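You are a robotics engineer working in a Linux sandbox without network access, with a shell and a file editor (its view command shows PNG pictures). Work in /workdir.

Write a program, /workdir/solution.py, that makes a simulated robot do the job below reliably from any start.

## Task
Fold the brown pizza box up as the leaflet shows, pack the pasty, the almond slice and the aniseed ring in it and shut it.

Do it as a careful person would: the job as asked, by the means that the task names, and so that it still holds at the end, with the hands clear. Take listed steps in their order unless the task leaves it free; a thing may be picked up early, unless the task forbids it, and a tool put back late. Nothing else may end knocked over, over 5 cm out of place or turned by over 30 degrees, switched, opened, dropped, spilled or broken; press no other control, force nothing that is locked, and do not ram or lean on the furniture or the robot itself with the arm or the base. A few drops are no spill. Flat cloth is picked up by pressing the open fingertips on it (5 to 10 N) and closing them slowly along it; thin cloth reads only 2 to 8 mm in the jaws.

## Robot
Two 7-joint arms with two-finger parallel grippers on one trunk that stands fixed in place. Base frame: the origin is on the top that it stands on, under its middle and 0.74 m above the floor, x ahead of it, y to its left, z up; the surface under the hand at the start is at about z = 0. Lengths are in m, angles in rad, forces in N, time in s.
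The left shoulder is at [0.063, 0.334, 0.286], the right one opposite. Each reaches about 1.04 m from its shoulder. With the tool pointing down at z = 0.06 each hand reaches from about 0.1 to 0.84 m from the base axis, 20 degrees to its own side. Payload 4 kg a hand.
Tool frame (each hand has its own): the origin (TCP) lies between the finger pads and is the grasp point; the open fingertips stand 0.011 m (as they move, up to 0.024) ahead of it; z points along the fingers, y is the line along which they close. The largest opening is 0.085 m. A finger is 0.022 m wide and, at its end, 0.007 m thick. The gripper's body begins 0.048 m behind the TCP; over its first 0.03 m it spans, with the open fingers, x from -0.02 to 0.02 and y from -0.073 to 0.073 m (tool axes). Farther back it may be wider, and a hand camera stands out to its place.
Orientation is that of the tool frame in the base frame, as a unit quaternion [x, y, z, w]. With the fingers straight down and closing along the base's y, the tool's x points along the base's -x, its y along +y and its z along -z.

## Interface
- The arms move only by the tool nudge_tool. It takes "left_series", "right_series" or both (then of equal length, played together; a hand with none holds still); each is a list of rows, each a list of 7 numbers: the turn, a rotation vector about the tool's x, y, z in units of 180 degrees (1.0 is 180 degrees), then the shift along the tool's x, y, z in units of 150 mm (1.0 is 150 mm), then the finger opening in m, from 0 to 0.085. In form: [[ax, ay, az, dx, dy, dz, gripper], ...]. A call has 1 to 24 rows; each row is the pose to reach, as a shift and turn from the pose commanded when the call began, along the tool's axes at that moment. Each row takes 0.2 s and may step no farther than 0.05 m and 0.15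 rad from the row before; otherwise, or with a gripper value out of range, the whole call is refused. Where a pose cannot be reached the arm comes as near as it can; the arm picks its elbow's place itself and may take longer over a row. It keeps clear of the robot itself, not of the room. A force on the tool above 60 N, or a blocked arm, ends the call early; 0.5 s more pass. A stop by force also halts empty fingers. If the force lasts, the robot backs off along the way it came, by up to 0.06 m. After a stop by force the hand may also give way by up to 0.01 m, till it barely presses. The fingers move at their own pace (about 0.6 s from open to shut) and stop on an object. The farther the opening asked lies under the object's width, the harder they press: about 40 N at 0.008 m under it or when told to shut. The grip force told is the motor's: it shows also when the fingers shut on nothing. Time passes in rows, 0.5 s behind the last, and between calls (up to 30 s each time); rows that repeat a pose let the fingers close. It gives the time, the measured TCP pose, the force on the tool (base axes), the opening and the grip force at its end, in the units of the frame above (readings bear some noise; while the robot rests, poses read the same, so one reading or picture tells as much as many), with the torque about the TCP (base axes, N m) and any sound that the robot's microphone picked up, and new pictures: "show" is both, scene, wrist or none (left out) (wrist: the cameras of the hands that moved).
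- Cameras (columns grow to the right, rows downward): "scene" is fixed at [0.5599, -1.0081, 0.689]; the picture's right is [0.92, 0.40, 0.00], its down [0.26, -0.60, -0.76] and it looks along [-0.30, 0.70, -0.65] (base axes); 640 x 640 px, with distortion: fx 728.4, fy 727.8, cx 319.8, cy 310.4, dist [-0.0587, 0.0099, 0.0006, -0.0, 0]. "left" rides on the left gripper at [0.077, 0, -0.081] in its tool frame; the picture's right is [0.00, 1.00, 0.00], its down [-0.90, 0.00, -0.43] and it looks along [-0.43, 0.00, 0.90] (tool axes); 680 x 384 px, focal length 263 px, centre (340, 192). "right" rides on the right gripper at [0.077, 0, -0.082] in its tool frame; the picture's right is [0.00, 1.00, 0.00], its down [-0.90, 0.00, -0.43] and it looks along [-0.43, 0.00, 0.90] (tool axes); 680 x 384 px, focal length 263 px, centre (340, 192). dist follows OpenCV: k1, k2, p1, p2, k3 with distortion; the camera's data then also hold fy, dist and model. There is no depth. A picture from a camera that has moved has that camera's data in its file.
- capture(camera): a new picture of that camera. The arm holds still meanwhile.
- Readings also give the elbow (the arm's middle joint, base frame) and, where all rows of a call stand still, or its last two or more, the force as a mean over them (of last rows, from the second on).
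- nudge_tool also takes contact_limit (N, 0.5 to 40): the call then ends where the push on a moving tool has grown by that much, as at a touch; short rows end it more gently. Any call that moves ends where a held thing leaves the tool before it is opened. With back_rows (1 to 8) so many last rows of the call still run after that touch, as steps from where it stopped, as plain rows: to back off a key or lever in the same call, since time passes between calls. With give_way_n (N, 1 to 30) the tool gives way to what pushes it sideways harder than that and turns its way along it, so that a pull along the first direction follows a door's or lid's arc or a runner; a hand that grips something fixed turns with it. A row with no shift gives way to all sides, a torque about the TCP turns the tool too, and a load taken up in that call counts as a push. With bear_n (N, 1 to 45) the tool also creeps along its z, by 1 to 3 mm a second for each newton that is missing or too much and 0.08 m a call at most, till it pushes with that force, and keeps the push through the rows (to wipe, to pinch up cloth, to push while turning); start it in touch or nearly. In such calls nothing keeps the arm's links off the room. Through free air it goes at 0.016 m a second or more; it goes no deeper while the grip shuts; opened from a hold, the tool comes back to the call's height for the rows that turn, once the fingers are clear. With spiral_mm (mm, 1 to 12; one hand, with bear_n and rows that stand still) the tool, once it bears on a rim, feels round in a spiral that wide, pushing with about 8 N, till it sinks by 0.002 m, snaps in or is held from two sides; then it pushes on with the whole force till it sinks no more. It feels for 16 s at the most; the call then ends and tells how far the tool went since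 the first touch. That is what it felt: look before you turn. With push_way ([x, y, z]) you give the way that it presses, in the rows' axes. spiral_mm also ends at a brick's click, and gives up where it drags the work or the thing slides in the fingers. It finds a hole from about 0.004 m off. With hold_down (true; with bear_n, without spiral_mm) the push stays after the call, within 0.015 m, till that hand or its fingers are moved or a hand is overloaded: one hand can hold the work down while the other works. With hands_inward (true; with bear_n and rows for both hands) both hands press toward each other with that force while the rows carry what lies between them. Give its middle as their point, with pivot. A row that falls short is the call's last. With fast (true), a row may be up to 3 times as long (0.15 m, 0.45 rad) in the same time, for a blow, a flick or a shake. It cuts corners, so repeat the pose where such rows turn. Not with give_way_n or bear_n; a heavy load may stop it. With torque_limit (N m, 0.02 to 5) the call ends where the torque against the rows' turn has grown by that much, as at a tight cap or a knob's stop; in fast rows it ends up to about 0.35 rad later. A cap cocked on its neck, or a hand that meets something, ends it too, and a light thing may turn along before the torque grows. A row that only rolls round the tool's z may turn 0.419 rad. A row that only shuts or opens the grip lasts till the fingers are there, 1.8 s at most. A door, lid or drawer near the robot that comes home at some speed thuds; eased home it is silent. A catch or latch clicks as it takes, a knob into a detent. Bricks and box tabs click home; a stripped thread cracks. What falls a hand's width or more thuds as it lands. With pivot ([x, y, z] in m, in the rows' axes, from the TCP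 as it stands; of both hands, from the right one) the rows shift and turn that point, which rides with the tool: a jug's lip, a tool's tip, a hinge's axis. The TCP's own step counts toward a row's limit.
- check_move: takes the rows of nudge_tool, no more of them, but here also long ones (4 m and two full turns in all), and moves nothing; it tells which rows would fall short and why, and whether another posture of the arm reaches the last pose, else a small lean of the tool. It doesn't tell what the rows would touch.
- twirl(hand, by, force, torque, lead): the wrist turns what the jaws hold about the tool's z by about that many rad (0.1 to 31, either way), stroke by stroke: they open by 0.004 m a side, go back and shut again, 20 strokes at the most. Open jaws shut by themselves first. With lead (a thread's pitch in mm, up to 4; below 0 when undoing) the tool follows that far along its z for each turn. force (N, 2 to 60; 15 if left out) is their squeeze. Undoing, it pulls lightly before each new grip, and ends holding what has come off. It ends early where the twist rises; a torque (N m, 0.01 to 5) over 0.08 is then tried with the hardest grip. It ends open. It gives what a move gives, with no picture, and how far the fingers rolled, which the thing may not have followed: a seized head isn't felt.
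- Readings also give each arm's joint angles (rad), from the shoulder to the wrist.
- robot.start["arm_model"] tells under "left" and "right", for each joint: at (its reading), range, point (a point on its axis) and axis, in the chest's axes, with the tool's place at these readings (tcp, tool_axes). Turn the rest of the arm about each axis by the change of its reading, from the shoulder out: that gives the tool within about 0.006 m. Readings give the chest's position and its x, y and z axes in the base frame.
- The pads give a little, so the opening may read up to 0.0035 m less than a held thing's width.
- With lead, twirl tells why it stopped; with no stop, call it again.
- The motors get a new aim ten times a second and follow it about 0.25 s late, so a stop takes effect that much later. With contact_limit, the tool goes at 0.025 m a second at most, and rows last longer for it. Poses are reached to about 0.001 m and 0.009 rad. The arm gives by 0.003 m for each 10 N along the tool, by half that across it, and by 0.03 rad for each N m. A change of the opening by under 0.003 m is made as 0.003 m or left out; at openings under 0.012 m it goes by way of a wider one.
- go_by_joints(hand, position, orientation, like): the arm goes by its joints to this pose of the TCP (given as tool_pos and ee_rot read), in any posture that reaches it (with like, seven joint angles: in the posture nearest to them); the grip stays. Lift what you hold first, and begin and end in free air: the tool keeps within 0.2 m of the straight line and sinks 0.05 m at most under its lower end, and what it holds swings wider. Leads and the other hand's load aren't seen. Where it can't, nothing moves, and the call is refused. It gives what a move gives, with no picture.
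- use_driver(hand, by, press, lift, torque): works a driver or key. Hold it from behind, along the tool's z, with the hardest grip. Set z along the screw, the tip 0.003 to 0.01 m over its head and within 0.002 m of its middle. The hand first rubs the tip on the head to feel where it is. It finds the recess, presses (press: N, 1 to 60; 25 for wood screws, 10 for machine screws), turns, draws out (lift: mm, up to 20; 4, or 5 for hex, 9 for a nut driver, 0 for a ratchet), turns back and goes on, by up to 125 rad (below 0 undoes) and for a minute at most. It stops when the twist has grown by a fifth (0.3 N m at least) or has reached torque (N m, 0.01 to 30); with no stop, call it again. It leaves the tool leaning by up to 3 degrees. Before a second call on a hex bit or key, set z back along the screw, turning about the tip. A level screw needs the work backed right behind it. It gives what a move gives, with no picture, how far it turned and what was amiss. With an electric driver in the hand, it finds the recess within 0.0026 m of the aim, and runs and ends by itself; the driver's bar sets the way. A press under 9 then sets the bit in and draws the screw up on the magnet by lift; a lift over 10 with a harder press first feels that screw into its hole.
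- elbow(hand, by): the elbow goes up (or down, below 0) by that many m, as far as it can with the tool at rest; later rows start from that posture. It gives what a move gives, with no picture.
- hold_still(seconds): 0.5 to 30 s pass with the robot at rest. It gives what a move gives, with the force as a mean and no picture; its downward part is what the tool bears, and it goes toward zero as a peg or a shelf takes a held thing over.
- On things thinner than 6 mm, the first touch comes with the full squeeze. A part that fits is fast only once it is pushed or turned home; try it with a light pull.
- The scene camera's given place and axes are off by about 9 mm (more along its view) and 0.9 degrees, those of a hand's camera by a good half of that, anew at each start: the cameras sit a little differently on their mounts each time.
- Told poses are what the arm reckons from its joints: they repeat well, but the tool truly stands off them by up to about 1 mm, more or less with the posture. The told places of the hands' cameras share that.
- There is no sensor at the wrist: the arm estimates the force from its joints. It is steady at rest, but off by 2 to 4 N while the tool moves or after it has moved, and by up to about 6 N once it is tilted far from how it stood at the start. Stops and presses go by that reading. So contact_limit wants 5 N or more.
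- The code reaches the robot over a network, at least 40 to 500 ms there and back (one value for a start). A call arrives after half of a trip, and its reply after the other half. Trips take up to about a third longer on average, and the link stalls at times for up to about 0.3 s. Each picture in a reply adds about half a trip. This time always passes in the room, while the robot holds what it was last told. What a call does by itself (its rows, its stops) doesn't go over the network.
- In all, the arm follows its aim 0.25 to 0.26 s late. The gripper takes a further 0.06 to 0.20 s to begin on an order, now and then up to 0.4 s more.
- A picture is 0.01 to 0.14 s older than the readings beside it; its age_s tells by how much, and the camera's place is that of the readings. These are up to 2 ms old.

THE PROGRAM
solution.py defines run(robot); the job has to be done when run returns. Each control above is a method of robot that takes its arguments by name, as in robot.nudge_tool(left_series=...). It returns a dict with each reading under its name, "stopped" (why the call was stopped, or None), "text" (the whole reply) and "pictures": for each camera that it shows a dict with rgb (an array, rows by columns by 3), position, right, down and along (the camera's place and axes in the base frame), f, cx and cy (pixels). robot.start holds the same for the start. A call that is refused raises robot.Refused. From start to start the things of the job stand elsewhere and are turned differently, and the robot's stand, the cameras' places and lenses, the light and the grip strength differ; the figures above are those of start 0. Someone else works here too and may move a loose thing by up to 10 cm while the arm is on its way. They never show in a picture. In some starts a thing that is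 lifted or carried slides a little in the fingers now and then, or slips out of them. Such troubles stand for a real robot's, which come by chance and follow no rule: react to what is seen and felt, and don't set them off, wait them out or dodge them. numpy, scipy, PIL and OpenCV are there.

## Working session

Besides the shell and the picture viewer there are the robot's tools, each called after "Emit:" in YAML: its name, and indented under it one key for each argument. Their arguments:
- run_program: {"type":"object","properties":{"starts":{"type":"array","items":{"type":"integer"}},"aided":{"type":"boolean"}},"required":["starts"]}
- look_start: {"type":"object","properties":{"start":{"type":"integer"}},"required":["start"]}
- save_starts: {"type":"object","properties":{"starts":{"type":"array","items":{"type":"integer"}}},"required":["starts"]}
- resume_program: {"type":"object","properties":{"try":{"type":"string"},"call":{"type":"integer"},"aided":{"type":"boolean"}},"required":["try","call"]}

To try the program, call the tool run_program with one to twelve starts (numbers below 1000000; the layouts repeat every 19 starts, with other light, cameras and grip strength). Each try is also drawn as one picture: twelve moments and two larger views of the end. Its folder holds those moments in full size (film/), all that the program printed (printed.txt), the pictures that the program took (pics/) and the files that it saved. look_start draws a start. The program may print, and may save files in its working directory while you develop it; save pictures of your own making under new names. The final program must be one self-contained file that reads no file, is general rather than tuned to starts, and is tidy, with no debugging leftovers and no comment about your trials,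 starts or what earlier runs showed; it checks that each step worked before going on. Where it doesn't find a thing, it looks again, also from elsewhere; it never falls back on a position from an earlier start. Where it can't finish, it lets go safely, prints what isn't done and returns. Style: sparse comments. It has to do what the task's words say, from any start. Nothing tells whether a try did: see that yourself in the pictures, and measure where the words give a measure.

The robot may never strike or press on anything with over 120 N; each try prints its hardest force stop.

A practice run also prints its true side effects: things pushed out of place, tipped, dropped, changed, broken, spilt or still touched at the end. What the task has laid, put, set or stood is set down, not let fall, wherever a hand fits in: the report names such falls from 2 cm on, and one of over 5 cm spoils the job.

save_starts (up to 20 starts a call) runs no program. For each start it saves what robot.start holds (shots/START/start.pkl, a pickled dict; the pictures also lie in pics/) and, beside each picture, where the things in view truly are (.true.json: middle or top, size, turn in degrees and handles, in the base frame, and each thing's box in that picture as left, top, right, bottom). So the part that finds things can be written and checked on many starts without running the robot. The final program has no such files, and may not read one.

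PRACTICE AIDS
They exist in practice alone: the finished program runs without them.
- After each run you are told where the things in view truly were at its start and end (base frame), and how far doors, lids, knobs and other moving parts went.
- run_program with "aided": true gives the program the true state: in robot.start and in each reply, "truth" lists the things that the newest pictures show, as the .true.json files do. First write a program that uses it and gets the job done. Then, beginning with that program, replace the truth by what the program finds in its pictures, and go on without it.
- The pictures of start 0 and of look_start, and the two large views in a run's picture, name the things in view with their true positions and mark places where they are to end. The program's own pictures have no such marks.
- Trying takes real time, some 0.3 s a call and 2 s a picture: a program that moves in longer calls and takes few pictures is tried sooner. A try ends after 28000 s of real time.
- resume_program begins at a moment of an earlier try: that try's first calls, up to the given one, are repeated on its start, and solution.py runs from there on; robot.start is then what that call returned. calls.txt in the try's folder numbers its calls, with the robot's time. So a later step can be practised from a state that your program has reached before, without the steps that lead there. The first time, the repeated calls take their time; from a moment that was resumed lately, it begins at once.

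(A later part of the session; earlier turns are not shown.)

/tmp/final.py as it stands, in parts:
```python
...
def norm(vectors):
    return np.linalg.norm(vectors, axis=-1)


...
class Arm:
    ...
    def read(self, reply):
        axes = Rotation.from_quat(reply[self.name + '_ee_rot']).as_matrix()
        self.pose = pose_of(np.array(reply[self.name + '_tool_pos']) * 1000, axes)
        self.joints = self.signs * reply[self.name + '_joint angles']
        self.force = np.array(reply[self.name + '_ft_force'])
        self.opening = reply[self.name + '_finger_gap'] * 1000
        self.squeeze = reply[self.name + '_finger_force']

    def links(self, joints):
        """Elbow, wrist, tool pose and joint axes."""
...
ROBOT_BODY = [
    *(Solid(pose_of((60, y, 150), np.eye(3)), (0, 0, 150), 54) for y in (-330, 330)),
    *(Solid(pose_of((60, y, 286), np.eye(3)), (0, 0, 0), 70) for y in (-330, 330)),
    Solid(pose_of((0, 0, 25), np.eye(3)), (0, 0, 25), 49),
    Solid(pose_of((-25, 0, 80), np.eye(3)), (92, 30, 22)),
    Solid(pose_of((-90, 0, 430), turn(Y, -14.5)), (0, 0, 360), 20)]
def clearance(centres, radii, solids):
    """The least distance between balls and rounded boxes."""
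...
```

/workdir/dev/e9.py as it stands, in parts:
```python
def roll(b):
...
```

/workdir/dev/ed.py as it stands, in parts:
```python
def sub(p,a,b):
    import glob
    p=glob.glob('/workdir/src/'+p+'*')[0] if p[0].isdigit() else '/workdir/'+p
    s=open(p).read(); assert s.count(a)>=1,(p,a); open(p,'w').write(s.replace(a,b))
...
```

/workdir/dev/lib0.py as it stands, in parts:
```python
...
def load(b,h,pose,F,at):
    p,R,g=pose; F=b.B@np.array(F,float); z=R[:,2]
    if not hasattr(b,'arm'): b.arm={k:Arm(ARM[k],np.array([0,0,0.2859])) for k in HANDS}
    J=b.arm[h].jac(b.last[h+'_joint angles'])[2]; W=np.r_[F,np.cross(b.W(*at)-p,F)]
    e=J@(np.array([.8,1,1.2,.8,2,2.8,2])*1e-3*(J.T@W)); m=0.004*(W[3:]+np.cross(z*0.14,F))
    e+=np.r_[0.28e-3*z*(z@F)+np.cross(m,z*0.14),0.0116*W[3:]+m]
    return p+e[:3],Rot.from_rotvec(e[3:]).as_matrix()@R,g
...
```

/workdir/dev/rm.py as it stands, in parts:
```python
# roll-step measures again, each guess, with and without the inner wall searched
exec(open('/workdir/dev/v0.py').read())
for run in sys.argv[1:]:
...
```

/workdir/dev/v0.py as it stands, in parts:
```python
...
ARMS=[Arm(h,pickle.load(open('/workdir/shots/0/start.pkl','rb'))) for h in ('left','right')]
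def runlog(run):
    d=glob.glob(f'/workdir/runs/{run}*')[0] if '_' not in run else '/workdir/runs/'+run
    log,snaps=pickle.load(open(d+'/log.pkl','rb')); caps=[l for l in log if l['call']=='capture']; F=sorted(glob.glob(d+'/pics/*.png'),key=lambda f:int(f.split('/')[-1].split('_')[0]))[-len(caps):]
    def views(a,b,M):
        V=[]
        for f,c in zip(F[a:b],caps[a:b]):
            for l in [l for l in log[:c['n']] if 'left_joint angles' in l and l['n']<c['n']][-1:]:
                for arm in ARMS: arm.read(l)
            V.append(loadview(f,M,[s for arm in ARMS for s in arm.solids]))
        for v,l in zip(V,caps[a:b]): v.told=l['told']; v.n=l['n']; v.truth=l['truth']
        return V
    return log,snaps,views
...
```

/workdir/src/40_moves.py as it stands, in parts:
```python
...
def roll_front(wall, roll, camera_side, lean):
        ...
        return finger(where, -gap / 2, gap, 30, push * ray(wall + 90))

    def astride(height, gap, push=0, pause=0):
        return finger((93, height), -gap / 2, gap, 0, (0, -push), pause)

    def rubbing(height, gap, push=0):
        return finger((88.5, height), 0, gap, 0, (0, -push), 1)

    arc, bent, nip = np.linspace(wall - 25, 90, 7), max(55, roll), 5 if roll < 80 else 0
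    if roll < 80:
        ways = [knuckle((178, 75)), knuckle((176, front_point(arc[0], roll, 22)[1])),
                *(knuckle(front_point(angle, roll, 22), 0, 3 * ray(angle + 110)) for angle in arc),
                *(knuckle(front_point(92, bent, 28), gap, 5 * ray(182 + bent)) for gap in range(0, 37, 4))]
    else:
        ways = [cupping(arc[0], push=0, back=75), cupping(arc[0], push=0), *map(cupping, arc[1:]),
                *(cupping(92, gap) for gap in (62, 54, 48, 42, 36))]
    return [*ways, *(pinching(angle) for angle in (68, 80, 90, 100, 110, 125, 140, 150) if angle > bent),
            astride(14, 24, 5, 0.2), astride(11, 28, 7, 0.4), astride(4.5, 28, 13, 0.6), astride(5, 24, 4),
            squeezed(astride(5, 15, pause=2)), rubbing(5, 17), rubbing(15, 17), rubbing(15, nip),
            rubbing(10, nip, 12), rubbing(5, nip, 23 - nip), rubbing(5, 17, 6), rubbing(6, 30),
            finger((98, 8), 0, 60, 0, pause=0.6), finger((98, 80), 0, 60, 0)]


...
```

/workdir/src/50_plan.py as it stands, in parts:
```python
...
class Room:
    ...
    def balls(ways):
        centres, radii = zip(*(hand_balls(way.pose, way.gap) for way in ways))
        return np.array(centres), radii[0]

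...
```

```bash
cd /workdir; timeout 100 python - <<'E'
exec(open('/workdir/dev/ed.py').read())
sub('40',"""    arc, bent, nip = np.linspace(wall - 25, 90, 7), max(55, roll), 5 if roll < 80 else 0
""","""    arc, bent = np.linspace(wall - 25, 90, 7), max(55, roll)
""")
sub('40',"""rubbing(15, 17), rubbing(15, nip),
            rubbing(10, nip, 12), rubbing(5, nip, 23 - nip), rubbing(5, 17, 6), rubbing(6, 30),""","""rubbing(15, 17), rubbing(15, 5), rubbing(10, 5, 12),
            rubbing(5, 5, 18), rubbing(5, 17, 6), rubbing(6, 30),""")
E
cat src/50_plan.py; sed -n '/#29[0-9] /,/#42[0-9] /p' runs/061_start54/trace.txt | cut -c1-170
```

```text
# ---------------------------------------------------------------- planning

Part = namedtuple('Part', 'arm ways joints number', defaults=[0])
CHANCE = np.random.default_rng(0)
TWIST_MERIT = (800, 1200, 1800), (EASY, 6, 0)  # by N mm; a great twist turns the held box


class Room:
    """The table and what stands on it."""

    def __init__(self, table, board, leaflet):
        self.table, self.board, self.leaflet = table, board, leaflet
        self.edges = spatial.ConvexHull(table).equations
        heading = leaflet[2] + wrap(cv2.minAreaRect(np.float32(table))[2] - leaflet[2], 45)
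        back = max((table @ ray(heading + 90)).max(), leaflet[:2] @ ray(heading + 90) + 96)
        self.wall = Solid(on_table([*(back + 500) * ray(heading + 90), heading]), (3000, 500, 3000))

    @property
    def things(self):
        return [board_solid(self.board), leaflet_solid(self.leaflet), self.wall]

    @property
    def solids(self):
        return self.things + ROBOT_BODY

    def inside(self, points):
        """How far points lie inside the table's edge."""
        return -(points[..., :2] @ self.edges[:, :2].T + self.edges[:, 2]).max(-1)

    def around(self, card, frames, slack=0):
        """The room round points of the card in some frames; where flat, it passes under the robot."""
        return np.minimum(clearance(carried(frames, card), 0, self.things),
                          clearance(carried(frames, card[card[:, 2] > 6]), -slack, ROBOT_BODY))


def key_ways(ways):
    """The few waypoints that span a move."""
    marks = np.array([np.r_[way.at, way.at - HAND * way.pose[:3, 2]] for way in ways])
    keys = [int(marks[:, 2].argmin())]
    while (distance := norm(marks[:, None] - marks[keys]).min(1)).max() > 45:
        keys.append(int(distance.argmax()))
    return [ways[i] for i in keys]


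def move_room(arm, move, frames, room):
    """How many mm an arm has to spare in a move, for each pose of the box."""
    spare = np.full(len(frames), move.merit, np.float32)
    for way in key_ways(move.ways):
        fit = np.flatnonzero(spare > 0)
        if not fit.size:
            break
        joints, left = arm.posture(frames[fit] @ way.pose)
        if way.at[2] < 1:
            left = np.minimum(left, room.inside(carried(frames[fit], way.at[None])[:, 0]) - 8)
        if (near := left > 0).any():
            left[near] = np.minimum(left[near], clearance(*arm.balls(joints[near], way.gap), room.solids))
        spare[fit] = np.minimum(spare[fit], left)
    return spare


def holds_still(ways):
    return ways[-1].force.any()


def hands_apart(step):
    """The room between the hands for each pair of a move and a help."""
    def balls(ways):
        centres, radii = zip(*(hand_balls(way.pose, way.gap) for way in ways))
        return np.array(centres), radii[0]

    if not holds_still(step.helps[0].ways):
        helps = [balls(move.ways) for move in step.helps]
        return np.array([[apart(own, other).min() for other in helps]
                         for own in (balls(move.ways) for move in step.moves)])
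    held = balls([move.ways[-1] for move in step.helps])
    pressed = FLAT_LID if step.helps[0].ways[-1].at[1] > HALF_DEPTH else {}
    raised = [solid for folds in step.stages for solid in box_solids(folds | pressed) if solid.pose[2, 3] > 8]
    free = 3 * clearance(*held, raised) + 6
    pivots = np.array([move.ways[-1].at for move in step.helps])
    twists = [np.max([abs(np.cross(way.at - pivots, way.force)[:, 2]) for way in move.ways], 0) for move in step.moves]
    return np.array([np.min([free, np.interp(twist, *TWIST_MERIT),
                             *(apart(held, hand_balls(way.pose, way.gap)) for way in key_ways(move.ways))], 0)
                     for move, twist in zip(step.moves, twists)])


def step_room(step, arms, frames, room):
    """The room for a step by working arm, move, help and pose of the box."""
    edges = np.array([box_edges(folds) for folds in step.stages])
    card = np.float32(2 * room.around(np.vstack(edges[:, edges[..., 2].max(0) > 6]), frames) + 4)
    between = np.float32(hands_apart(step) if step.helps else np.full((len(step.moves), 1), EASY))
    spare = np.zeros((2, *between.shape, len(frames)), np.float32)
    for i, arm in enumerate(arms):
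        moves = np.minimum([move_room(arm, move, frames, room) for move in step.moves], card)
        fit = moves.max(0) > 0
        for j in np.flatnonzero(between.max(0) > 0):
            helps = move_room(arms[1 - i], step.helps[j], frames[fit], room) if step.helps else EASY
            spare[i, :, j][:, fit] = np.minimum(np.minimum(moves[:, fit], helps), between[:, j, None])
    return spare


def trace(arm, ways, frame, solids):
    """An arm's part in a step, its balls along the way, and the room that it truly has."""
    poses = [frame @ way.pose for way in ways]
    passed = arm.follow(arm.posture(poses[0])[0], poses)
    centres, radii = zip(*(arm.balls(joints, way.gap) for joints, way in zip(passed, ways)))
    balls = np.array(centres), radii[0]
    return Part(arm, ways, passed), balls, np.minimum(joint_room(passed), clearance(*balls, solids))


def plan_step(step, arms, frame, room, least):
    """The parts of the arms in a step, or None where it leaves too little room."""
    def travel(arm, moves):
        firsts = frame @ np.array([move.ways[0].pose for move in moves] or [np.eye(4)])
        return abs(arm.posture(firsts)[0] - arm.joints).max(1) * bool(moves)

    @cache
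    def traced(i, helping, k):
        part, *rest = trace(arms[i], (step.helps if helping else step.moves)[k].ways, frame, room.solids)
        return part._replace(number=k), *rest

    spare = step_room(step, arms, frame[None], room)[..., 0]
    cost = 1.5 * np.array([travel(arms[i], step.moves)[:, None] + travel(arms[1 - i], step.helps) for i in (0, 1)])
    best, plan = -np.inf, None
    for i, m, h in sorted(np.argwhere(spare >= least).tolist(), key=lambda at: (cost - spare)[tuple(at)]):
        if spare[i, m, h] - cost[i, m, h] <= best:
            break
        parts, balls, left = zip(*[traced(i, False, m)] + [traced(1 - i, True, h) for _ in step.helps[:1]])
        left = min(spare[i, m, h], *map(min, left))
        if step.helps:
            others = balls[1][0][[0, -1], None] if holds_still(parts[1].ways) else balls[1][0]
            left = min(left, apart(balls[0], (others, balls[1][1])).min() + 3)
        if left >= least - 3 and left - cost[i, m, h] > best:
            best, plan = left - cost[i, m, h], parts
    return plan


def slides_from(place, folds, room):
    """A grid of places, the cost of sliding the box to each, and each one's forerunner."""
    grid = grid_around(place, (420, 750, 96), (15, 15, 6))
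    places = grid.reshape(-1, 3)
    start, points = len(places) // 2, box_edges(folds)
    spare = room.inside(places) - 90
    for some in np.array_split(np.union1d(np.flatnonzero(spare > 0), start), 20):
        spare[some] = np.minimum(spare[some], room.around(points, on_table(places[some]), 5))
    free = spare >= min(3, spare[start])
    toll = 1 + np.maximum(12 - spare, 0) / 2
    number = np.pad(np.where(free, np.arange(len(places)), -1).reshape(grid.shape[:3]), 1, constant_values=-1)
    links = np.hstack([[number.ravel(), np.roll(number, shift, (0, 1, 2)).ravel()]
                       for shift in itertools.product((-1, 0, 1), repeat=3) if shift > (0, 0, 0)])
    a, b = links[:, links.min(0) >= 0]
    lengths = norm((places[a] - places[b]) * [1, 1, 2.5]) * (toll[a] + toll[b]) / 2
    cost, before = sparse.csgraph.dijkstra(sparse.csr_matrix((lengths, (a, b)), (len(places),) * 2),
                                           False, start, True)
    return places, np.where(spare > 5, cost, np.inf), before


def way_to(end, before):
    way = [end]
    while before[way[-1]] >= 0:
        way.append(before[way[-1]])
    return way[::-1]


def plan_hold(places, folds, arms, room):
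    """The hold on a wall that takes the box through most of some places, and through how many."""
    walls = [((side * 86, y), 90) for side, name in SIDES.items() for y in (0, 50, -50) if folds[name + ' side'] > 75]
    walls += [((x, -88), 0) for x in (0, 45, -45) if folds['inner wall'] > 75]
    grips = [Move(grip_wall(at, down(side + flip) @ turn(Y, lean)), EASY - abs(lean) / 5)
             for at, side in walls for flip in (0, 180) for lean in (0, 20, -20, 35, -35)]
    raised = [solid for solid in box_solids(folds) if solid.pose[2, 3] > 45]
    frames, options = on_table(places), []
    for arm, grip in itertools.product(arms, grips):
        if all(clearance(*hand_balls(way.pose, way.gap), raised) > 8 for way in grip.ways):
            spare = np.minimum.accumulate(move_room(arm, grip, frames, room))
            options += [(int((spare > 4).sum()), spare[spare > 4][-1], arm, grip)] if spare[1] > 4 else []
    best = 1, np.inf, None
    for count, spare, arm, grip in sorted(options, key=lambda option: option[:2], reverse=True)[:12]:
        above, grasp = grip.ways
        ways = [moved(above, frames[0]), *(moved(grasp, frame) for frame in frames[:count])]
        part, _, left = trace(arm, ways, np.eye(4), room.solids)
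        count = int((np.minimum.accumulate(left) > 2).sum()) - 1
        spare = min(spare, left[:count + 1].min(initial=EASY)) - abs(part.joints[0] - arm.joints).max()
        best = max(best, (count, spare, part), key=lambda option: option[:2])
    return best[2], best[0]


def plan_slide(merit, suits, place, folds, arms, room):
    """The way to a place of great merit that suits and that the hands can take the box to, or None."""
    def can_slide(way):
        part, count = plan_hold(way, folds, arms, room)
        return part and (count == len(way) or can_slide(way[count - 1:]))

    places, cost, before = slides_from(place, folds, room)
    picks = np.argsort(CHANCE.random(len(cost)) * (60 + cost) ** 1.5)[:min(1500, np.isfinite(cost).sum())]
    worth = merit(places[picks]) - cost[picks] / 80
    for end in picks[np.argsort(-worth)[:min(40, np.isfinite(worth).sum())]]:
        way = places[way_to(end, before)]
        if len(way) > 1 and suits(places[end]) and can_slide(way):
            return way
    return None


def room_ahead(groups, folds, arms, room, least, places):
    """The merit of places, by how many of the next steps have room there and how much."""
    done, tightest = np.zeros(len(places)), np.full(len(places), float(EASY))
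    alive = np.arange(len(places))
    for group in groups:
        if not alive.size:
            break
        whole = np.ones(len(alive), bool)
        for make in group:
            step = make(folds)
            folds = step.stages[-1]
            spare = step_room(step, arms, on_table(places[alive]), room).max((0, 1, 2))
            fit = spare >= least
            done[alive[fit]] += 1
            tightest[alive[fit]] = np.minimum(tightest[alive], spare)[fit]
            whole &= fit
        alive = alive[whole]
    return np.where(done > 0, tightest + 4 * done, -np.inf)


def finger_prints(gap, thickness):
    """Points round the two fingers."""
    return np.vstack([rectangle(11, thickness / 2, 9, 5) + side * (gap + thickness) / 2 * Y for side in (-1, 1)])


def room_beside(points, foods):
    """How far the nearest of some points is from the pastries at their places."""
    least = np.full(points.shape[:-2], np.inf)
    for food, place in foods.items():
        edges = spatial.ConvexHull(carried(on_table(place), food.outline(0))[:, :2]).equations
        least = np.minimum(least, (points[..., :2] @ edges[:, :2].T + edges[:, 2]).max(-1).min(-1))
    return least


def free_slot(food, angle, packed):
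    """Where in the box the hand has room to lay a pastry down, as near to its own spot as can be."""
    spots = grid_around((0, 4, 0), (60, 60, 90), (3, 3, 90)).reshape(-1, 3)
    points = carried(on_table(spots), np.vstack([
        *(food.outline(0) @ turn(Z, angle + flip) for flip in (0, 180)), finger_prints(food.width(angle) + 8, 12)]))
    spare = np.minimum(room_beside(points, packed), 79 - abs(points[..., :2] - (0, 4)).max((1, 2)))
    crosswise = np.where(spots[:, 2], food.width(angle + 90) + 5, food.width(angle))
    return spots[(40 * np.minimum(spare, 3) - norm(spots[:, :2] - food.slot) - crosswise).argmax()]


def grips_on(food, loose):
    """The roomiest turns and openings with which the fingertips fit round a pastry."""
    others = {other: place for other, place in loose.items() if other != food}
    for extra in (28, 20, 14, 10, 7):
        gaps = {angle: food.width(angle) + extra for angle in food.turns}
        if grips := [(angle, gap) for angle, gap in gaps.items() if gap <= 85 and extra / 3 < room_beside(
                carried(on_table(loose[food] + (0, 0, angle)), finger_prints(gap, 7)), others)]:
            return grips
    return []


def plan_carry(food, loose, level, packed, box, arms, solids):
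    """An arm's way down to a pastry, low over the box's wall and down to a free spot, or None."""
    def in_box(spot):
        return np.r_[(on_table(box) @ [*spot[:2], 0, 1])[:2], box[2] + spot[2]]

    moves = []
    for angle, gap in grips_on(food, loose):
        start, end = loose[food] + (0, 0, angle), in_box(free_slot(food, angle, packed))
        vias = [in_box((*via, 0)) for via in ((0, -60), (170, -40), (-170, -40), (0, -190), (240, 60), (-240, 60))]
        twists = [wrap(end[2] - start[2] + flip) for flip in (0, 180)]
        for lean, via, twist in itertools.product((0, 12, -12, 24, -24), vias, twists):
            length = norm(via[:2] - start[:2]) + norm(end[:2] - via[:2])
            moves.append(Move(carry_food(start, via, end, twist, lean, level, food.width(angle), gap),
                              EASY - abs(lean) / 2 - abs(twist) / 60 - length / 150))
    if not moves:
        return None
    spare, load = [], clearance(np.array([[[way.at] for way in move.ways] for move in moves]),
                                norm(food.outline(0)).max(), solids)
    for arm in arms:
        joints, left = arm.posture(np.array([[way.pose for way in move.ways] for move in moves]))
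        left = np.min([left, load, clearance(*arm.balls(joints, food.width(0)), solids)], 0).min(1)
        spare.append(np.minimum(left, [max(4, move.merit) for move in moves]))
    for i, m in sorted(np.argwhere(np.array(spare) > 2).tolist(), key=lambda at: -spare[at[0]][at[1]]):
        part, _, left = trace(arms[i], moves[m].ways, np.eye(4), solids)
        if left.min() > 2:
            return part
    return None


def standing(arm, joints, gap):
    return Part(arm, [Way(arm.links(joints)[2], gap)], joints[None])


def rest_room(arm, parts, solids):
    """The room that an arm has at each of its rests while the other plays its parts."""
    balls = arm.balls(arm.rests, 85)
    return np.min([np.minimum(3 * clearance(*balls, solids), 50),
                   *(apart(balls, part.arm.balls(joints, 85)) for part in parts for joints in part.joints)], 0)


def plan_rest(arm, parts, solids):
    """Where an arm can wait, out of the way of what the other does."""
    free = rest_room(arm, [standing(part.arm, part.arm.joints, 85) for part in parts], solids) > 15
    return standing(arm, arm.rests[(rest_room(arm, parts, solids) + free).argmax()], arm.gap)


def plan_route(arm, goal, gap, solids, other):
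    """Joint targets that take an arm to a posture through free air, or None."""
    def room_at(joints):
        balls = arm.balls(joints, gap)
        return np.stack([clearance(*balls, solids), apart(balls, other)], -1)

    if room_at(goal)[1] < -4:
        return None
    ends = np.array([arm.joints, goal])
    lifted = np.vstack([arm.posture(shifted(arm.links(ends)[2], rise * Z), ends)[0] for rise in (60, 140, 260)])
    mixed = ends[0] + CHANCE.random((120, 7)) * (ends[1] - ends[0]) + CHANCE.normal(
        [0, -0.25, 0, 0, 0, 0, 0], [0.3, 0.25, 0, 0.35, 0.1, 0.4, 0.1], (120, 7))
    nodes = np.vstack([lifted, arm.rests, mixed])
    nodes = np.vstack([ends, nodes[np.minimum(joint_room(nodes), room_at(nodes).min(1)) > 15]])
    needed = np.minimum(room_at(nodes) - 2, 15)
    spans = abs(nodes[:, None] - nodes).max(-1) + 0.5
    while len(way := way_to(1, sparse.csgraph.dijkstra(spans, False, 0, True)[1])) > 1:
        for a, b in zip(way, way[1:]):
            if (room_at(np.linspace(nodes[a], nodes[b], int(25 * spans[a, b]))) < needed[[a, b]].min(0)).any():
                spans[a, b] = spans[b, a] = 0
                break
        else:
            return nodes[way[1:]]
    return None


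#299 728s     [ 116.4 -187.5   80.4] err[0.9 0.5 0.3] 
#299 728s STEP fold in the flap r:at[ 35. 342.] tilt5@90 cam180 l:at[ -0. 175.] tilt38@-90 cam-0
#300 728s REFUSED go_by_joints it found no way there; nothing moved [0.1 9N] [1.7 17N] [0.2 19N] [2.1 6N]
#325 805s     True [ 115.6 -187.4   80.2] err[0.6 0.9 0.3] flap=94
#325 805s SLIDE
#328 840s REFUSED go_by_joints it found no way there; nothing moved
#343 876s     [ -63.3 -144.3   56.4] err[ 1.7 -0.3  0.1] 
#343 876s STEP crease the right wing l:at[120. 265.] tilt5@-0 cam90 r:at[-35. 215.] tilt20@180 cam180 [0.1 9N] [1.3 15N] [0.1 16N] [2.4 7N]
#366 931s     True [ -63.5 -142.8   56.5] err[1.2 1.2 0.2] rw=55(53)
#366 931s SLIDE
#382 987s     [-109.5 -115.    26.5] err[ 1.  -0.7  0.2] 
#382 987s STEP crease the left wing l:at[-120.  265.] tilt13@112 cam89 r:at[ 35. 215.] tilt38@-0 cam0
#384 999s REFUSED go_by_joints it found no way there; nothing moved
#386 1003s REFUSED go_by_joints it found no way there; nothing moved
#393 1020s REFUSED go_by_joints it found no way there; nothing moved
#396 1030s REFUSED go_by_joints it found no way there; nothing moved
#401 1044s REFUSED go_by_joints it found no way there; nothing moved
#402 1049s   EXC in attempt Failed('the arms find no free way')
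#406 1049s STEP crease the left wing l:at[-120.  265.] tilt13@112 cam-91 r:at[ 35. 215.] tilt38@-0 cam0
#408 1059s REFUSED go_by_joints it found no way there; nothing moved
#409 1059s REFUSED go_by_joints it found no way there; nothing moved
#412 1070s REFUSED go_by_joints it found no way there; nothing moved
#417 1086s REFUSED go_by_joints it found no way there; nothing moved
#420 1096s REFUSED go_by_joints it found no way there; nothing moved
```

```bash
cd /workdir; sed -n '/#420 /,$p' runs/061_start54/trace.txt | cut -c1-150 | grep -v REFUSED; grep -c REFUSED runs/05[457]_*/trace.txt runs/061_*/trace.txt | grep -v ':0' | tr '\n' ' '; cat src/20_arm.py; timeout 60 python dev/lg.py 061_start54 378 402 q | cut -c1-330
```

```text
#422 1104s   EXC in attempt Failed('the arms find no free way')
#426 1104s SLIDE
#441 1152s     [-123.7 -100.6   20.8] err[ 0.5 -2.1  0. ] 
#441 1152s STEP crease the left wing l:at[-120.  228.] tilt13@112 cam-91 r:at[ 35. 215.] tilt38@-0 cam90
#461 1223s   EXC in attempt Failed('the arms find no free way')
#465 1224s STEP crease the left wing l:at[-120.  228.] tilt13@112 cam89 r:at[ 35. 215.] tilt38@-0 cam180
#478 1278s   EXC in attempt Failed('the arms find no free way')
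#482 1279s STEP crease the left wing l:at[-120.  265.] tilt5@-180 cam-90 r:at[ 35. 215.] tilt38@-0 cam180
#495 1334s   EXC in attempt Failed('the arms find no free way')
#499 1335s SLIDE
#516 1386s     [-137.5  -71.2   20.9] err[ 0.7 -2.4  0.1] 
#516 1386s STEP crease the left wing l:at[-120.  228.] tilt5@-180 cam-90 r:at[ 30. 195.] tilt38@-30 cam60 [0.3 6N] [0.9 17N] [0.1 19N] [1.6 9N]
#544 1460s     True [-136.9  -70.5   20.9] err[ 1.3 -1.7  0.1] lw=54(53)
#544 1460s SLIDE
#544 1460s     [-136.9  -70.5   20.9] err[ 1.3 -1.7  0.1] 
#544 1460s SLIDE
#544 1460s     [-136.9  -70.5   20.9] err[ 1.3 -1.7  0.1] 
#544 1460s SLIDE
#562 1525s     [ -78.4 -145.1   75. ] err[ 1.1 -1.6 -0. ] 
#562 1525s STEP fold up the back wall r:at[  9. 307.] tilt49@124 cam90 l:at[ 13. -43.] tilt38@-60 cam-60
#581 1562s     True [ -79.3 -144.6   75.3] err[-0.8 -0.1  0.3] bw=50(46) lid=28
#581 1562s PACK
#581 1562s   look right 290 pas1.76e[-1.5 -0.6] alm2.00e[-0.6 -0.3] ani1.84e[-0.4 -0.5]
#587 1590s SLIDE
#601 1630s     pre [ 205.7 -309.7    9.2] err[-0.8 -0.5 -0. ] bw=45 lid=32(28) rw=52 lw=52
#601 1630s     [ 205.7 -309.7    9.2] err[-0.8 -0.5 -0. ]  pas1.59e[ 3.  -2.3]
#614 1667s    grip 35.2 2.9
#619 1677s   look right 290 pas1.85e[-2.1 -0.4] alm0.46 ani0.81
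#622 1681s   look right 290 alm1.99e[-1.2 -0.6] ani1.86e[-0.4 -0.5] alm1.63e[ 0.5 -0.9]
#635 1720s    grip 36.6 2.9
#640 1730s   look right 290 alm1.76e[ 1.4 -1.3] ani0.88
#643 1734s   look right 290 ani1.86e[-0.4 -0.1] ani1.60e[1.6 5. ]
#660 1786s    grip 49.1 2.8
#666 1797s   look right 290 ani1.90e[-2.1 -0. ]
#669 1800s     False [ 205.7 -309.7    9.2] err[-0.8 -0.5 -0. ] bw=45 lid=32(28) rw=52 lw=52
#669 1800s SLIDE
#683 1835s     pre [ 251.3 -250.6  -50.9] err[-0.  -1.5 -0.2] bw=44 lid=28 rw=51(53) lw=53
#683 1835s     [ 251.3 -250.6  -50.9] err[-0.  -1.5 -0.2] 
#683 1835s STEP lead the wings into the box r:at[126. 133.] tilt22@42 cam-4 l:at[-126.  132.] tilt34@120 cam8
#691 1850s     pre [ 251.3 -249.2  -50.7] err[-0.1 -0.3  0. ] bw=44 lid=29 rw=51(53) lw=55(52)
#696 1859s     True [ 250.  -250.5  -51. ] err[-0.4  0.1  0.1] bw=87 lid=62(64) rw=87 lw=87
#696 1859s STEP press the lid shut l:at[ 0. -5.] tilt0@-180 cam0
#702 1872s     pre [ 249.4 -252.2  -50.8] err[-1.1 -1.7  0.3] bw=84 lid=67(64) rw=87 lw=87
#707 1885s     True [ 249.4 -251.4  -50.9] err[-1.1 -0.9  0.2] bw=89(91) lid=91
runs/054_start9/trace.txt:1 runs/055_start10/trace.txt:1 runs/055_start14/trace.txt:1 runs/061_start54/trace.txt:27 # ---------------------------------------------------------------- arms

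UPPER_ARM, FOREARM, HAND = 420.8, 314.3, 309.5
CAMERA = np.array([77, 0, -81.5])
JOINT_SIGNS = {'left': (-1, 1, 1, 1, 1, 1, 1), 'right': (1, 1, -1, 1, -1, 1, -1)}
JOINT_GIVE = np.array([0.8, 1, 1.2, 0.8, 2, 2.8, 2]) / 1000  # rad for each N m
LONGEST_LEAD = 32.5  # an arm that lags its aim by much more counts as blocked


class Arm:
    """One arm's kinematics and what it was last told."""

    def __init__(self, name, start):
        points = (np.array(start['arm_model'][name]['point']) + start['chest position']) * 1000
        self.name = name
        self.shoulder = np.array([*points[0, :2], points[1, 2]])
        self.signs = np.array(JOINT_SIGNS[name])
        self.read(start)
        self.aim, self.gap = self.pose, min(self.opening, 85)
        heading = np.degrees(np.arctan2(*(self.pose[:2, 3] - self.shoulder[:2])[::-1]))
        self.rests = self.posture(np.array([
            pose_of((*self.shoulder[:2] + out * ray(heading + aside), height), down(heading + aside))
            for aside in (0, 20, -20, 40, -40, 65, -65, 90, -90) for out, height in ((330, 370), (240, 480))]))[0]

    def read(self, reply):
        axes = Rotation.from_quat(reply[self.name + '_ee_rot']).as_matrix()
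        self.pose = pose_of(np.array(reply[self.name + '_tool_pos']) * 1000, axes)
        self.joints = self.signs * reply[self.name + '_joint angles']
        self.force = np.array(reply[self.name + '_ft_force'])
        self.opening = reply[self.name + '_finger_gap'] * 1000
        self.squeeze = reply[self.name + '_finger_force']

    def links(self, joints):
        """Elbow, wrist, tool pose and joint axes."""
        frames, frame = [], np.eye(3)
        for i in range(7):
            frame = frame @ turn((Z, Y)[i % 2], np.degrees(joints[..., i]))
            frames.append(frame)
        elbow = self.shoulder + UPPER_ARM * frames[1][..., 2]
        wrist = elbow + FOREARM * frames[3][..., 2]
        tool = pose_of(wrist + HAND * frame[..., 2], frame * [-1, -1, 1])
        return elbow, wrist, tool, [f[..., 2 - i % 2] for i, f in enumerate(frames)]

    def posture(self, pose, like=None):
        """Elbow-up joints for a pose, and the room that they leave."""
        wrist = pose[..., :3, 3] - HAND * pose[..., :3, 2] - self.shoulder
        span = norm(wrist)
        heading = np.arctan2(wrist[..., 1], wrist[..., 0])
        bend = np.arccos(np.clip((span ** 2 - UPPER_ARM ** 2 - FOREARM ** 2)
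                                 / (2 * UPPER_ARM * FOREARM), -1, 1))
        lift = (np.arctan2(norm(wrist[..., :2]), wrist[..., 2])
                - np.arctan2(FOREARM * np.sin(bend), UPPER_ARM + FOREARM * np.cos(bend)))
        forearm = turn(Z, np.degrees(heading)) @ turn(Y, np.degrees(lift + bend))
        rest = np.swapaxes(forearm, -1, -2) @ (pose[..., :3, :3] * [-1, -1, 1])
        swing = wrap(np.arctan2(rest[..., 1, 2], rest[..., 0, 2]), np.pi / 2)
        twist = np.arctan2(rest[..., 1, 0] - rest[..., 0, 1], rest[..., 0, 0] + rest[..., 1, 1])
        if like is None:
            flip = abs(wrap(twist - swing, np.pi)) > np.pi - abs(swing)
            swing = wrap(swing + np.pi * flip, np.pi)
            roll = wrap(twist - swing, np.pi)
        else:
            swing = like[..., 4] + wrap(swing - like[..., 4], np.pi / 2)
            roll = like[..., 6] + wrap(twist - swing - like[..., 6], np.pi)
        nod = np.arctan2(rest[..., 0, 2] * np.cos(swing) + rest[..., 1, 2] * np.sin(swing),
                         rest[..., 2, 2])
        joints = np.stack([heading, lift, 0 * lift, bend, swing, nod, roll], -1)
        return joints, np.minimum(joint_room(joints), 150 * (1.7 - np.sign(self.shoulder[1]) * heading))

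    def jacobian(self, joints):
        """The tool's pose and its motion by joint, in m and rad."""
        elbow, wrist, tool, axes = self.links(joints)
        levers = (tool[:3, 3] - [self.shoulder, self.shoulder, elbow, elbow, wrist, wrist, wrist]) / 1000
        return tool, np.hstack([np.cross(axes, levers), axes]).T

    def follow(self, joints, poses):
        """The joints that the arm takes on its way through some poses."""
        passed = []
        for pose in poses:
            for _ in range(30):
                tool, jacobian = self.jacobian(joints)
                miss = np.r_[(pose - tool)[:3, 3] / 1000,
                             Rotation.from_matrix(pose[:3, :3] @ tool[:3, :3].T).as_rotvec()]
                change = jacobian.T @ np.linalg.solve(jacobian @ jacobian.T + 1e-4 * np.eye(6), miss)
                joints = joints + change / max(1, norm(change) / 0.1)
                if norm(change) < 0.03:
                    break
            passed.append(joints)
        return np.array(passed)

    def loaded(self, pose, force, at):
        """The pose to ask for so that the springy arm stands at pose and pushes at a point."""
        jacobian, along = self.jacobian(self.joints)[1], pose[:3, 2]
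        wrench = np.r_[force, np.cross(at - pose[:3, 3], force) / 1000]
        give = jacobian @ (JOINT_GIVE * (jacobian.T @ wrench))
        flange = 0.004 * (wrench[3:] + np.cross(0.14 * along, force))
        shift = 1000 * give[:3] + 0.28 * along * (along @ force) + np.cross(flange, 140 * along)
        part = LONGEST_LEAD / max(LONGEST_LEAD, norm(shift))
        twist = Rotation.from_rotvec(part * (give[3:] + 0.0116 * wrench[3:] + flange))
        return pose_of(pose[:3, 3] + part * shift, twist.as_matrix() @ pose[:3, :3])

    def balls(self, joints, gap):
        """Centres and radii of balls that cover the arm and its hand."""
        elbow, wrist, tool, _ = self.links(joints)
        centres, radii = hand_balls(tool, gap)
        limbs = ([elbow + (wrist - elbow) * part for part in (0, 0.2, 0.4, 0.6, 0.8)]
                 + [elbow + (self.shoulder - elbow) * part for part in (0.15, 0.3, 0.45, 0.6)])
        return (np.concatenate([centres, np.stack(limbs, -2)], -2),
                np.r_[radii, 68, [59] * 8])

    @property
    def solids(self):
        centres, radii = self.balls(self.joints, self.opening)
        centres = carried(self.pose @ np.linalg.inv(self.links(self.joints)[2]), centres)
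        return [Solid(pose_of(centre, self.pose[:3, :3]), (0, 0, 0), radius) for centre, radius in zip(centres, radii)]


def joint_room(joints):
    """Roughly how many mm the tool can go before a joint reaches its end."""
    ends = np.array([2.95, 2.1, 2.95, 2.52, 2.95, 1.97, 2.95])
    room = ((ends - abs(joints)) * [150, 300, 150, 310, 150, 200, 150]).min(-1)
    return np.minimum(room, 90 * (joints[..., 3] * abs(joints[..., 3]) - 0.07))


def hand_balls(tool, gap):
    balls = [(0, 0, 68, 20), (0, 0, 104, 40), (-36, 0, 101, 25), (81, 0, 98, 22),
             (0, 0, 150, 42), (0, 0, 200, 40), (0, 0, 255, 44), (0, 0, HAND, 56)]
    for s in (-1, 1):
        balls += [(0, s * gap / 2, 12 - tip_length(gap), 12), (0, s * gap / 2, 8, 13),
                  (0, s * (16 + 0.45 * gap), 30, 15), (0, s * (32 + 0.25 * gap), 47, 16),
                  (0, s * (42 + 0.12 * gap), 68, 21), (50, s * 22, 150, 30)]
    balls = np.array(balls)
    return carried(tool, balls[:, :3] * [1, 1, -1]), balls[:, 3]


Solid = namedtuple('Solid', 'pose half radius', defaults=[0])
ROBOT_BODY = [
    *(Solid(pose_of((60, y, 150), np.eye(3)), (0, 0, 150), 54) for y in (-330, 330)),
    *(Solid(pose_of((60, y, 286), np.eye(3)), (0, 0, 0), 70) for y in (-330, 330)),
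    Solid(pose_of((0, 0, 25), np.eye(3)), (0, 0, 25), 49),
    Solid(pose_of((-25, 0, 80), np.eye(3)), (92, 30, 22)),
    Solid(pose_of((-90, 0, 430), turn(Y, -14.5)), (0, 0, 360), 20)]


def clearance(centres, radii, solids):
    """The least distance between balls and rounded boxes."""
    least = np.full(centres.shape[:-2], np.inf)
    for solid in solids:
        outside = abs((centres - solid.pose[:3, 3]) @ solid.pose[:3, :3]) - solid.half
        distance = norm(np.maximum(outside, 0)) + np.minimum(outside.max(-1), 0)
        least = np.minimum(least, (distance - solid.radius - radii).min(-1, initial=np.inf))
    return least


def apart(balls, others):
    distance = norm(balls[0][..., :, None, :] - others[0][..., None, :, :])
    return (distance - balls[1][:, None] - others[1]).min((-1, -2))


#378 986 nudge  l1:[ -5.1 -44.8  41.2] F[-0.2  0.3 -0.4] g24/0[1.65, 0.8, -0.16, 1.61, 0.17, 0.75, 0.8] r0:[ -37.3 -532.6  369.6] F[0.9 0.4 0.1] g0/28[1.49, -0.04, 1.92, 1.64, 0.04, 1.48, -0.0] 
#379 987 nudge  l3:[ -4.1 -44.4 101.4] F[-0.7 -0.4 -0.5] g24/0[1.63, 0.7, -0.19, 1.57, 0.16, 0.89, 0.81] r0:[ -37.2 -532.5  369.6] F[0.9 0.2 0.2] g0/28[1.49, -0.04, 1.92, 1.64, 0.04, 1.48, -0.0] 
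#383 999 go_by  l0:[ 248.4 -136.   312.6] F[ 0.2  0.2 -0.4] g24/0[1.41, 0.22, -0.06, 1.65, 0.26, 1.05, 0.93] r0:[ 262.7 -525.3  369.6] F[0.4 0.7 0. ] g0/28[1.49, -0.04, 1.92, 1.64, 0.04, 1.48, -0.0] 
#385 1003 go_by  l0:[250.6  37.2 336.6] F[-0.4 -0.   0.6] g24/0[1.53, 0.01, -0.22, 1.8, 0.3, 1.4, 0.97] r0:[ 262.7 -525.2  369.6] F[0.6 0.7 0.2] g0/27[1.49, -0.04, 1.92, 1.64, 0.04, 1.48, -0.0] 
#387 1009 go_by  l0:[250.4  37.  336.3] F[-0.4  0.4  0.8] g24/0[1.53, 0.02, -0.22, 1.8, 0.3, 1.41, 0.97] r0:[ 262.4 -525.5  369.7] F[-0.4  0.8 -1.2] g0/28[-0.35, 0.03, 0.09, 1.62, 0.0, 1.48, 0.0] 
#388 1012 go_by  l0:[417.  168.9 271.7] F[0.2 1.5 0.5] g24/0[1.75, -0.19, -0.17, 2.41, 0.55, 1.38, 0.92] r0:[ 262.4 -525.5  369.6] F[-0.7  0.8 -1. ] g0/28[-0.35, 0.04, 0.09, 1.62, 0.0, 1.48, 0.0] 
#389 1014 go_by  l0:[294.7 187.3 208.6] F[0.9 1.3 1.6] g24/0[2.16, 0.24, -0.1, 2.27, 0.36, 1.31, 1.43] r0:[ 262.4 -525.5  369.5] F[-0.6  0.8 -1.1] g0/28[-0.35, 0.04, 0.09, 1.62, 0.0, 1.48, 0.0] 
#390 1017 go_by  l0:[-93.1 258.6 128.5] F[-0.2  0.5 -0.5] g24/0[2.63, 0.59, -0.07, 1.7, 0.3, 0.97, 1.38] r0:[ 262.4 -525.5  369.5] F[-0.7  0.7 -1. ] g0/28[-0.35, 0.04, 0.09, 1.62, 0.0, 1.48, 0.0] 
#391 1018 nudge  l1:[-92.9 258.4 128.7] F[-0.3  0.5 -0.6] g60/0[2.63, 0.59, -0.07, 1.7, 0.3, 0.97, 1.38] r0:[ 262.4 -525.5  369.6] F[-0.5  0.8 -0.9] g0/28[-0.35, 0.04, 0.09, 1.62, 0.0, 1.48, 0.0] 
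#392 1020 go_by  l0:[-92.9 258.4 128.7] F[-0.2  0.4 -0.7] g60/0[2.63, 0.59, -0.07, 1.7, 0.3, 0.97, 1.38] r0:[ 337.8 -438.8  369.4] F[ 0.  -1.   0.6] g0/28[-0.16, 0.04, -0.08, 1.62, 0.01, 1.48, -0.0] 
#394 1025 go_by  l0:[ 29.5 245.3 370.8] F[-1.   0.2  0.3] g60/0[2.44, 0.04, 0.0, 1.61, 0.0, 1.49, 0.0] r0:[ 337.5 -439.1  369.6] F[ 0.1 -0.8  0.8] g0/27[-0.16, 0.04, -0.08, 1.62, 0.01, 1.48, -0.0] 
#395 1030 go_by  l0:[ 29.3 245.3 370.5] F[-0.9  0.1  0.3] g60/0[2.44, 0.04, 0.0, 1.61, 0.0, 1.49, 0.01] r0:[ 40.6 215.1 101.7] F[-1.5  1.5  2.1] g0/28[1.66, 0.81, -0.04, 1.6, -0.67, 1.1, -0.81] 
#397 1033 go_by  l0:[ 29.3 245.3 370.5] F[-1.   0.2  0.3] g60/0[2.44, 0.04, 0.0, 1.61, 0.0, 1.49, 0.01] r0:[202.6 -40.1 317.8] F[-0.8  3.1  2.1] g0/28[0.92, 0.33, 0.0, 1.75, -0.47, 1.74, -0.44] 
#398 1037 go_by  l0:[ 29.3 245.3 370.5] F[-1.   0.3  0.3] g60/0[2.44, 0.04, 0.0, 1.61, 0.0, 1.49, 0.01] r0:[ 262.2 -525.1  370. ] F[ 1.5  1.5 -0.4] g0/28[-0.28, 0.03, 0.16, 1.62, -0.01, 1.48, 0.01] 
#399 1042 go_by  l0:[-92.6 258.5 128.6] F[ 0.8 -0.3 -0.7] g60/0[2.63, 0.59, -0.06, 1.7, 0.3, 0.96, 1.39] r0:[ 262.3 -525.1  370.2] F[ 1.6  1.4 -0.5] g0/28[-0.28, 0.03, 0.16, 1.62, -0.01, 1.48, 0.01] 
#400 1044 go_by  l0:[-92.3 258.4 128.4] F[ 1.3 -0.2 -1.2] g60/0[2.63, 0.59, -0.06, 1.7, 0.3, 0.96, 1.39] r0:[ 337.8 -438.7  370. ] F[-0.9  0.6  0.9] g0/28[-0.09, 0.04, -0.01, 1.62, 0.0, 1.48, 0.0] 
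#402 1049 go_by  l0:[ 29.3 245.  370. ] F[-0.3  0.8  0.6] g60/0[2.42, 0.04, -0.02, 1.62, 0.0, 1.48, 0.0] r0:[ 337.5 -439.2  370. ] F[-0.8  0.6  1.3] g0/28[-0.09, 0.04, -0.01, 1.62, 0.0, 1.48, 0.0] 
```

View /workdir/runs/061_start54/film.png

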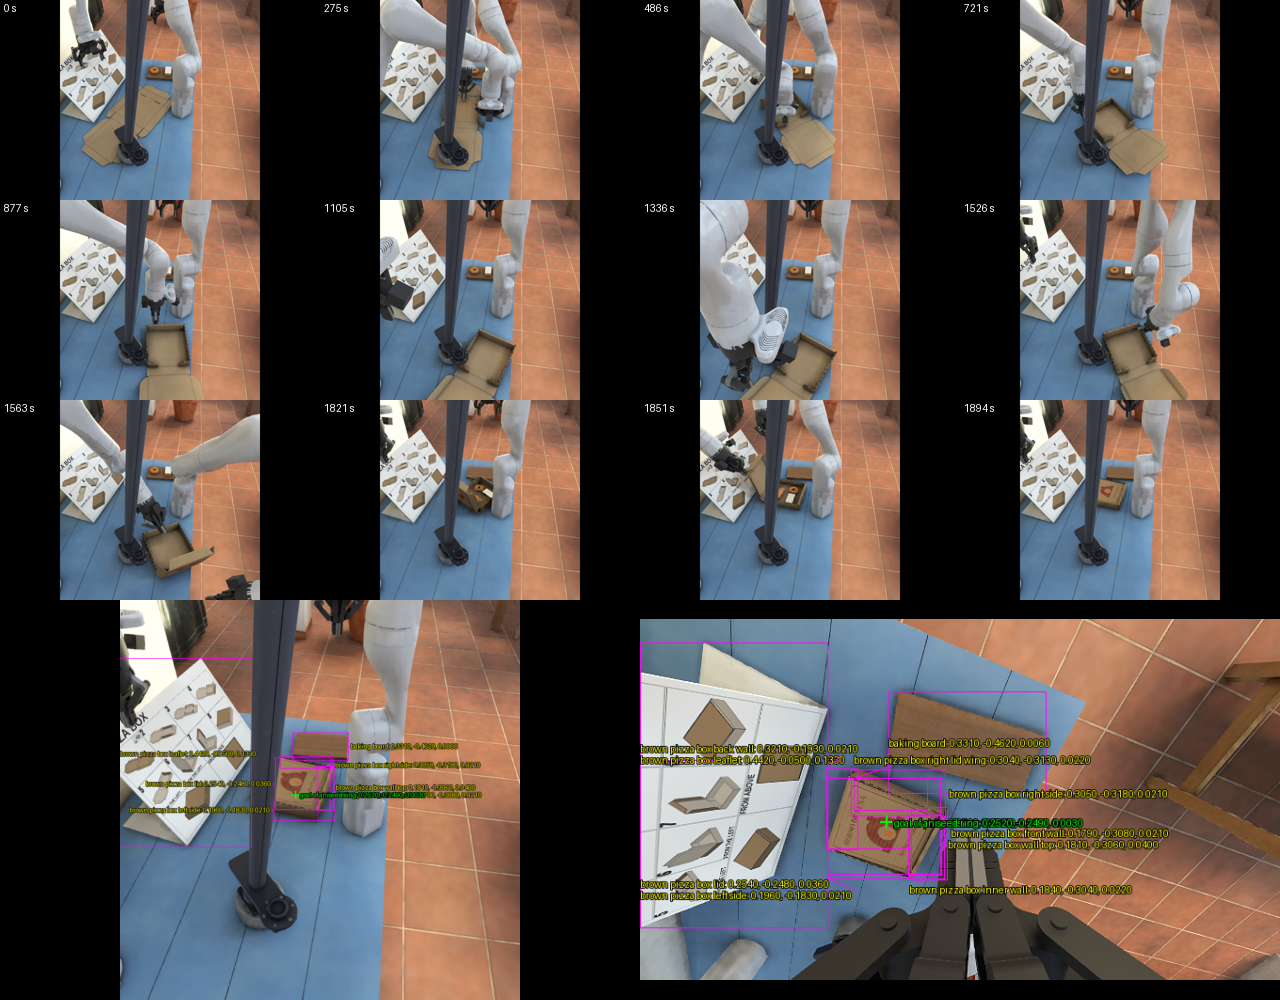

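```bash
cd /workdir; cat > /tmp/a.py <<'E'
exec(open('/workdir/dev/v0.py').read())
L,R=ARMS
def rep(ql,gl,qr,gr):
    a,b=L.balls(ql,gl),R.balls(qr,gr)
    d=norm(a[0][:,None]-b[0][None])-a[1][:,None]-b[1]
    return d
ql=L.signs*[2.63,0.59,-0.07,1.7,0.3,0.97,1.38]; qr=R.signs*[1.66,0.81,-0.04,1.6,-0.67,1.1,-0.81]
d=rep(ql,60,qr,0); i=np.argsort(d.ravel())[:12]; print([(*map(int,np.unravel_index(k,d.shape)),round(d.ravel()[k])) for k in i])
print(clearance(*L.balls(ql,60),ROBOT_BODY),clearance(*R.balls(qr,0),ROBOT_BODY))
print(L.links(ql)[:2],R.links(qr)[:2])
out=[]
for run in sorted(glob.glob('/workdir/runs/05[457]_*')+glob.glob('/workdir/runs/061_*')):
    log,_=pickle.load(open(run+'/log.pkl','rb'))
    for l in log:
        if l['call']=='go_by_joints':
            L.read(l);R.read(l); d=rep(L.joints,L.opening,R.joints,R.opening); k=d.argmin()
            out.append((round(d.min()),*map(int,np.unravel_index(k,d.shape)),run[-11:],l['n']))
for o in sorted(out)[:25]: print(o)
E
OMP_NUM_THREADS=1 timeout 500 python /tmp/a.py
```

```text
[(28, 7, 19), (28, 24, 34), (27, 24, 48), (27, 7, 54), (27, 23, 68), (28, 6, 70), (28, 23, 72), (26, 24, 83), (26, 23, 85), (14, 14, 86), (14, 8, 86), (18, 2, 91)]
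39.21568751901367 39.172481546241244
(array([-144.04,  215.28,  635.56]), array([-360.34,  118.84,  428.93])) (array([ 32.95, -26.53, 576.04]), array([  1.75, 181.31, 342.35]))
(-3, 3, 19, '061_start54', 548)
(-2, 3, 19, '054_start16', 389)
(1, 28, 7, '057_start17', 342)
(1, 28, 7, '057_start36', 341)
(2, 7, 28, '055_start19', 27)
(2, 7, 28, '061_start38', 27)
(5, 3, 3, '/055_start2', 268)
(5, 7, 28, '/054_start5', 321)
(6, 7, 28, '055_start15', 87)
(7, 7, 28, '055_start18', 88)
(7, 7, 28, '061_start53', 88)
(7, 7, 28, '061_start56', 88)
(9, 3, 2, '055_start22', 88)
(9, 3, 13, '061_start54', 444)
(9, 7, 27, '055_start20', 25)
(9, 7, 27, '061_start39', 25)
(9, 7, 28, '057_start22', 343)
(9, 7, 28, '057_start22', 344)
(10, 28, 7, '055_start10', 130)
(11, 2, 3, '/054_start2', 150)
(11, 2, 3, '/055_start2', 150)
(11, 2, 3, '061_start40', 150)
(12, 2, 28, '055_start22', 370)
(12, 28, 7, '054_start10', 127)
(15, 1, 3, '057_start36', 305)
```

```bash
cd /workdir; cat > /tmp/a.py <<'E'
exec(open('/workdir/dev/v0.py').read())
L,R=ARMS
def rep(ql,gl,qr,gr):
    a,b=L.balls(ql,gl),R.balls(qr,gr)
    return norm(a[0][:,None]-b[0][None])-a[1][:,None]-b[1]
D=[];N=[]
for run in sorted(glob.glob('/workdir/runs/05[457]_*')+glob.glob('/workdir/runs/061_*')):
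    log,_=pickle.load(open(run+'/log.pkl','rb'))
    for l in log:
        if l['call']=='go_by_joints':
            L.read(l);R.read(l); d=rep(L.joints,L.opening,R.joints,R.opening); D.append(d);N.append((run[-11:],l['n']))
D=np.array(D)
for p in [(28,7),(28,24),(27,24),(27,7),(27,23),(28,6),(28,23)]:
    for q in (p,p[::-1]):
        v=D[:,q[0],q[1]]; print(q,[(round(v[k]),*N[k]) for k in np.argsort(v)[:4]])
E
OMP_NUM_THREADS=1 timeout 500 python /tmp/a.py
```

```text
(28, 7) [(1, '057_start17', 342), (1, '057_start36', 341), (10, '055_start10', 130), (12, '054_start10', 127)]
(7, 28) [(2, '055_start19', 27), (2, '061_start38', 27), (5, '/054_start5', 321), (6, '055_start15', 87)]
(28, 24) [(37, '055_start17', 289), (39, '057_start36', 341), (39, '057_start17', 342), (40, '055_start10', 130)]
(24, 28) [(17, '055_start15', 87), (18, '061_start53', 88), (23, '061_start56', 88), (23, '055_start18', 88)]
(27, 24) [(39, '055_start10', 186), (42, '054_start10', 182), (43, '057_start10', 183), (47, '057_start29', 183)]
(24, 27) [(17, '055_start15', 87), (18, '061_start53', 88), (19, '055_start14', 117), (24, '057_start30', 116)]
(27, 7) [(24, '057_start36', 341), (24, '057_start17', 342), (35, '055_start10', 186), (36, '054_start10', 182)]
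(7, 27) [(7, '055_start15', 87), (8, '061_start38', 27), (8, '061_start53', 88), (8, '055_start19', 27)]
(27, 23) [(69, '055_start10', 186), (72, '054_start10', 182), (73, '057_start10', 183), (76, '057_start29', 183)]
(23, 27) [(45, '055_start14', 117), (51, '057_start30', 116), (52, '054_start11', 116), (53, '061_start49', 117)]
(28, 6) [(34, '057_start36', 341), (34, '057_start17', 342), (42, '055_start10', 186), (44, '054_start10', 182)]
(6, 28) [(17, '055_start19', 27), (17, '061_start38', 27), (21, '/055_start2', 327), (21, '055_start15', 355)]
(28, 23) [(71, '055_start17', 289), (82, '055_start10', 285), (87, '055_start10', 130), (87, '055_start10', 315)]
(23, 28) [(53, '055_start14', 117), (54, '055_start15', 87), (55, '061_start53', 88), (59, '057_start30', 116)]
```

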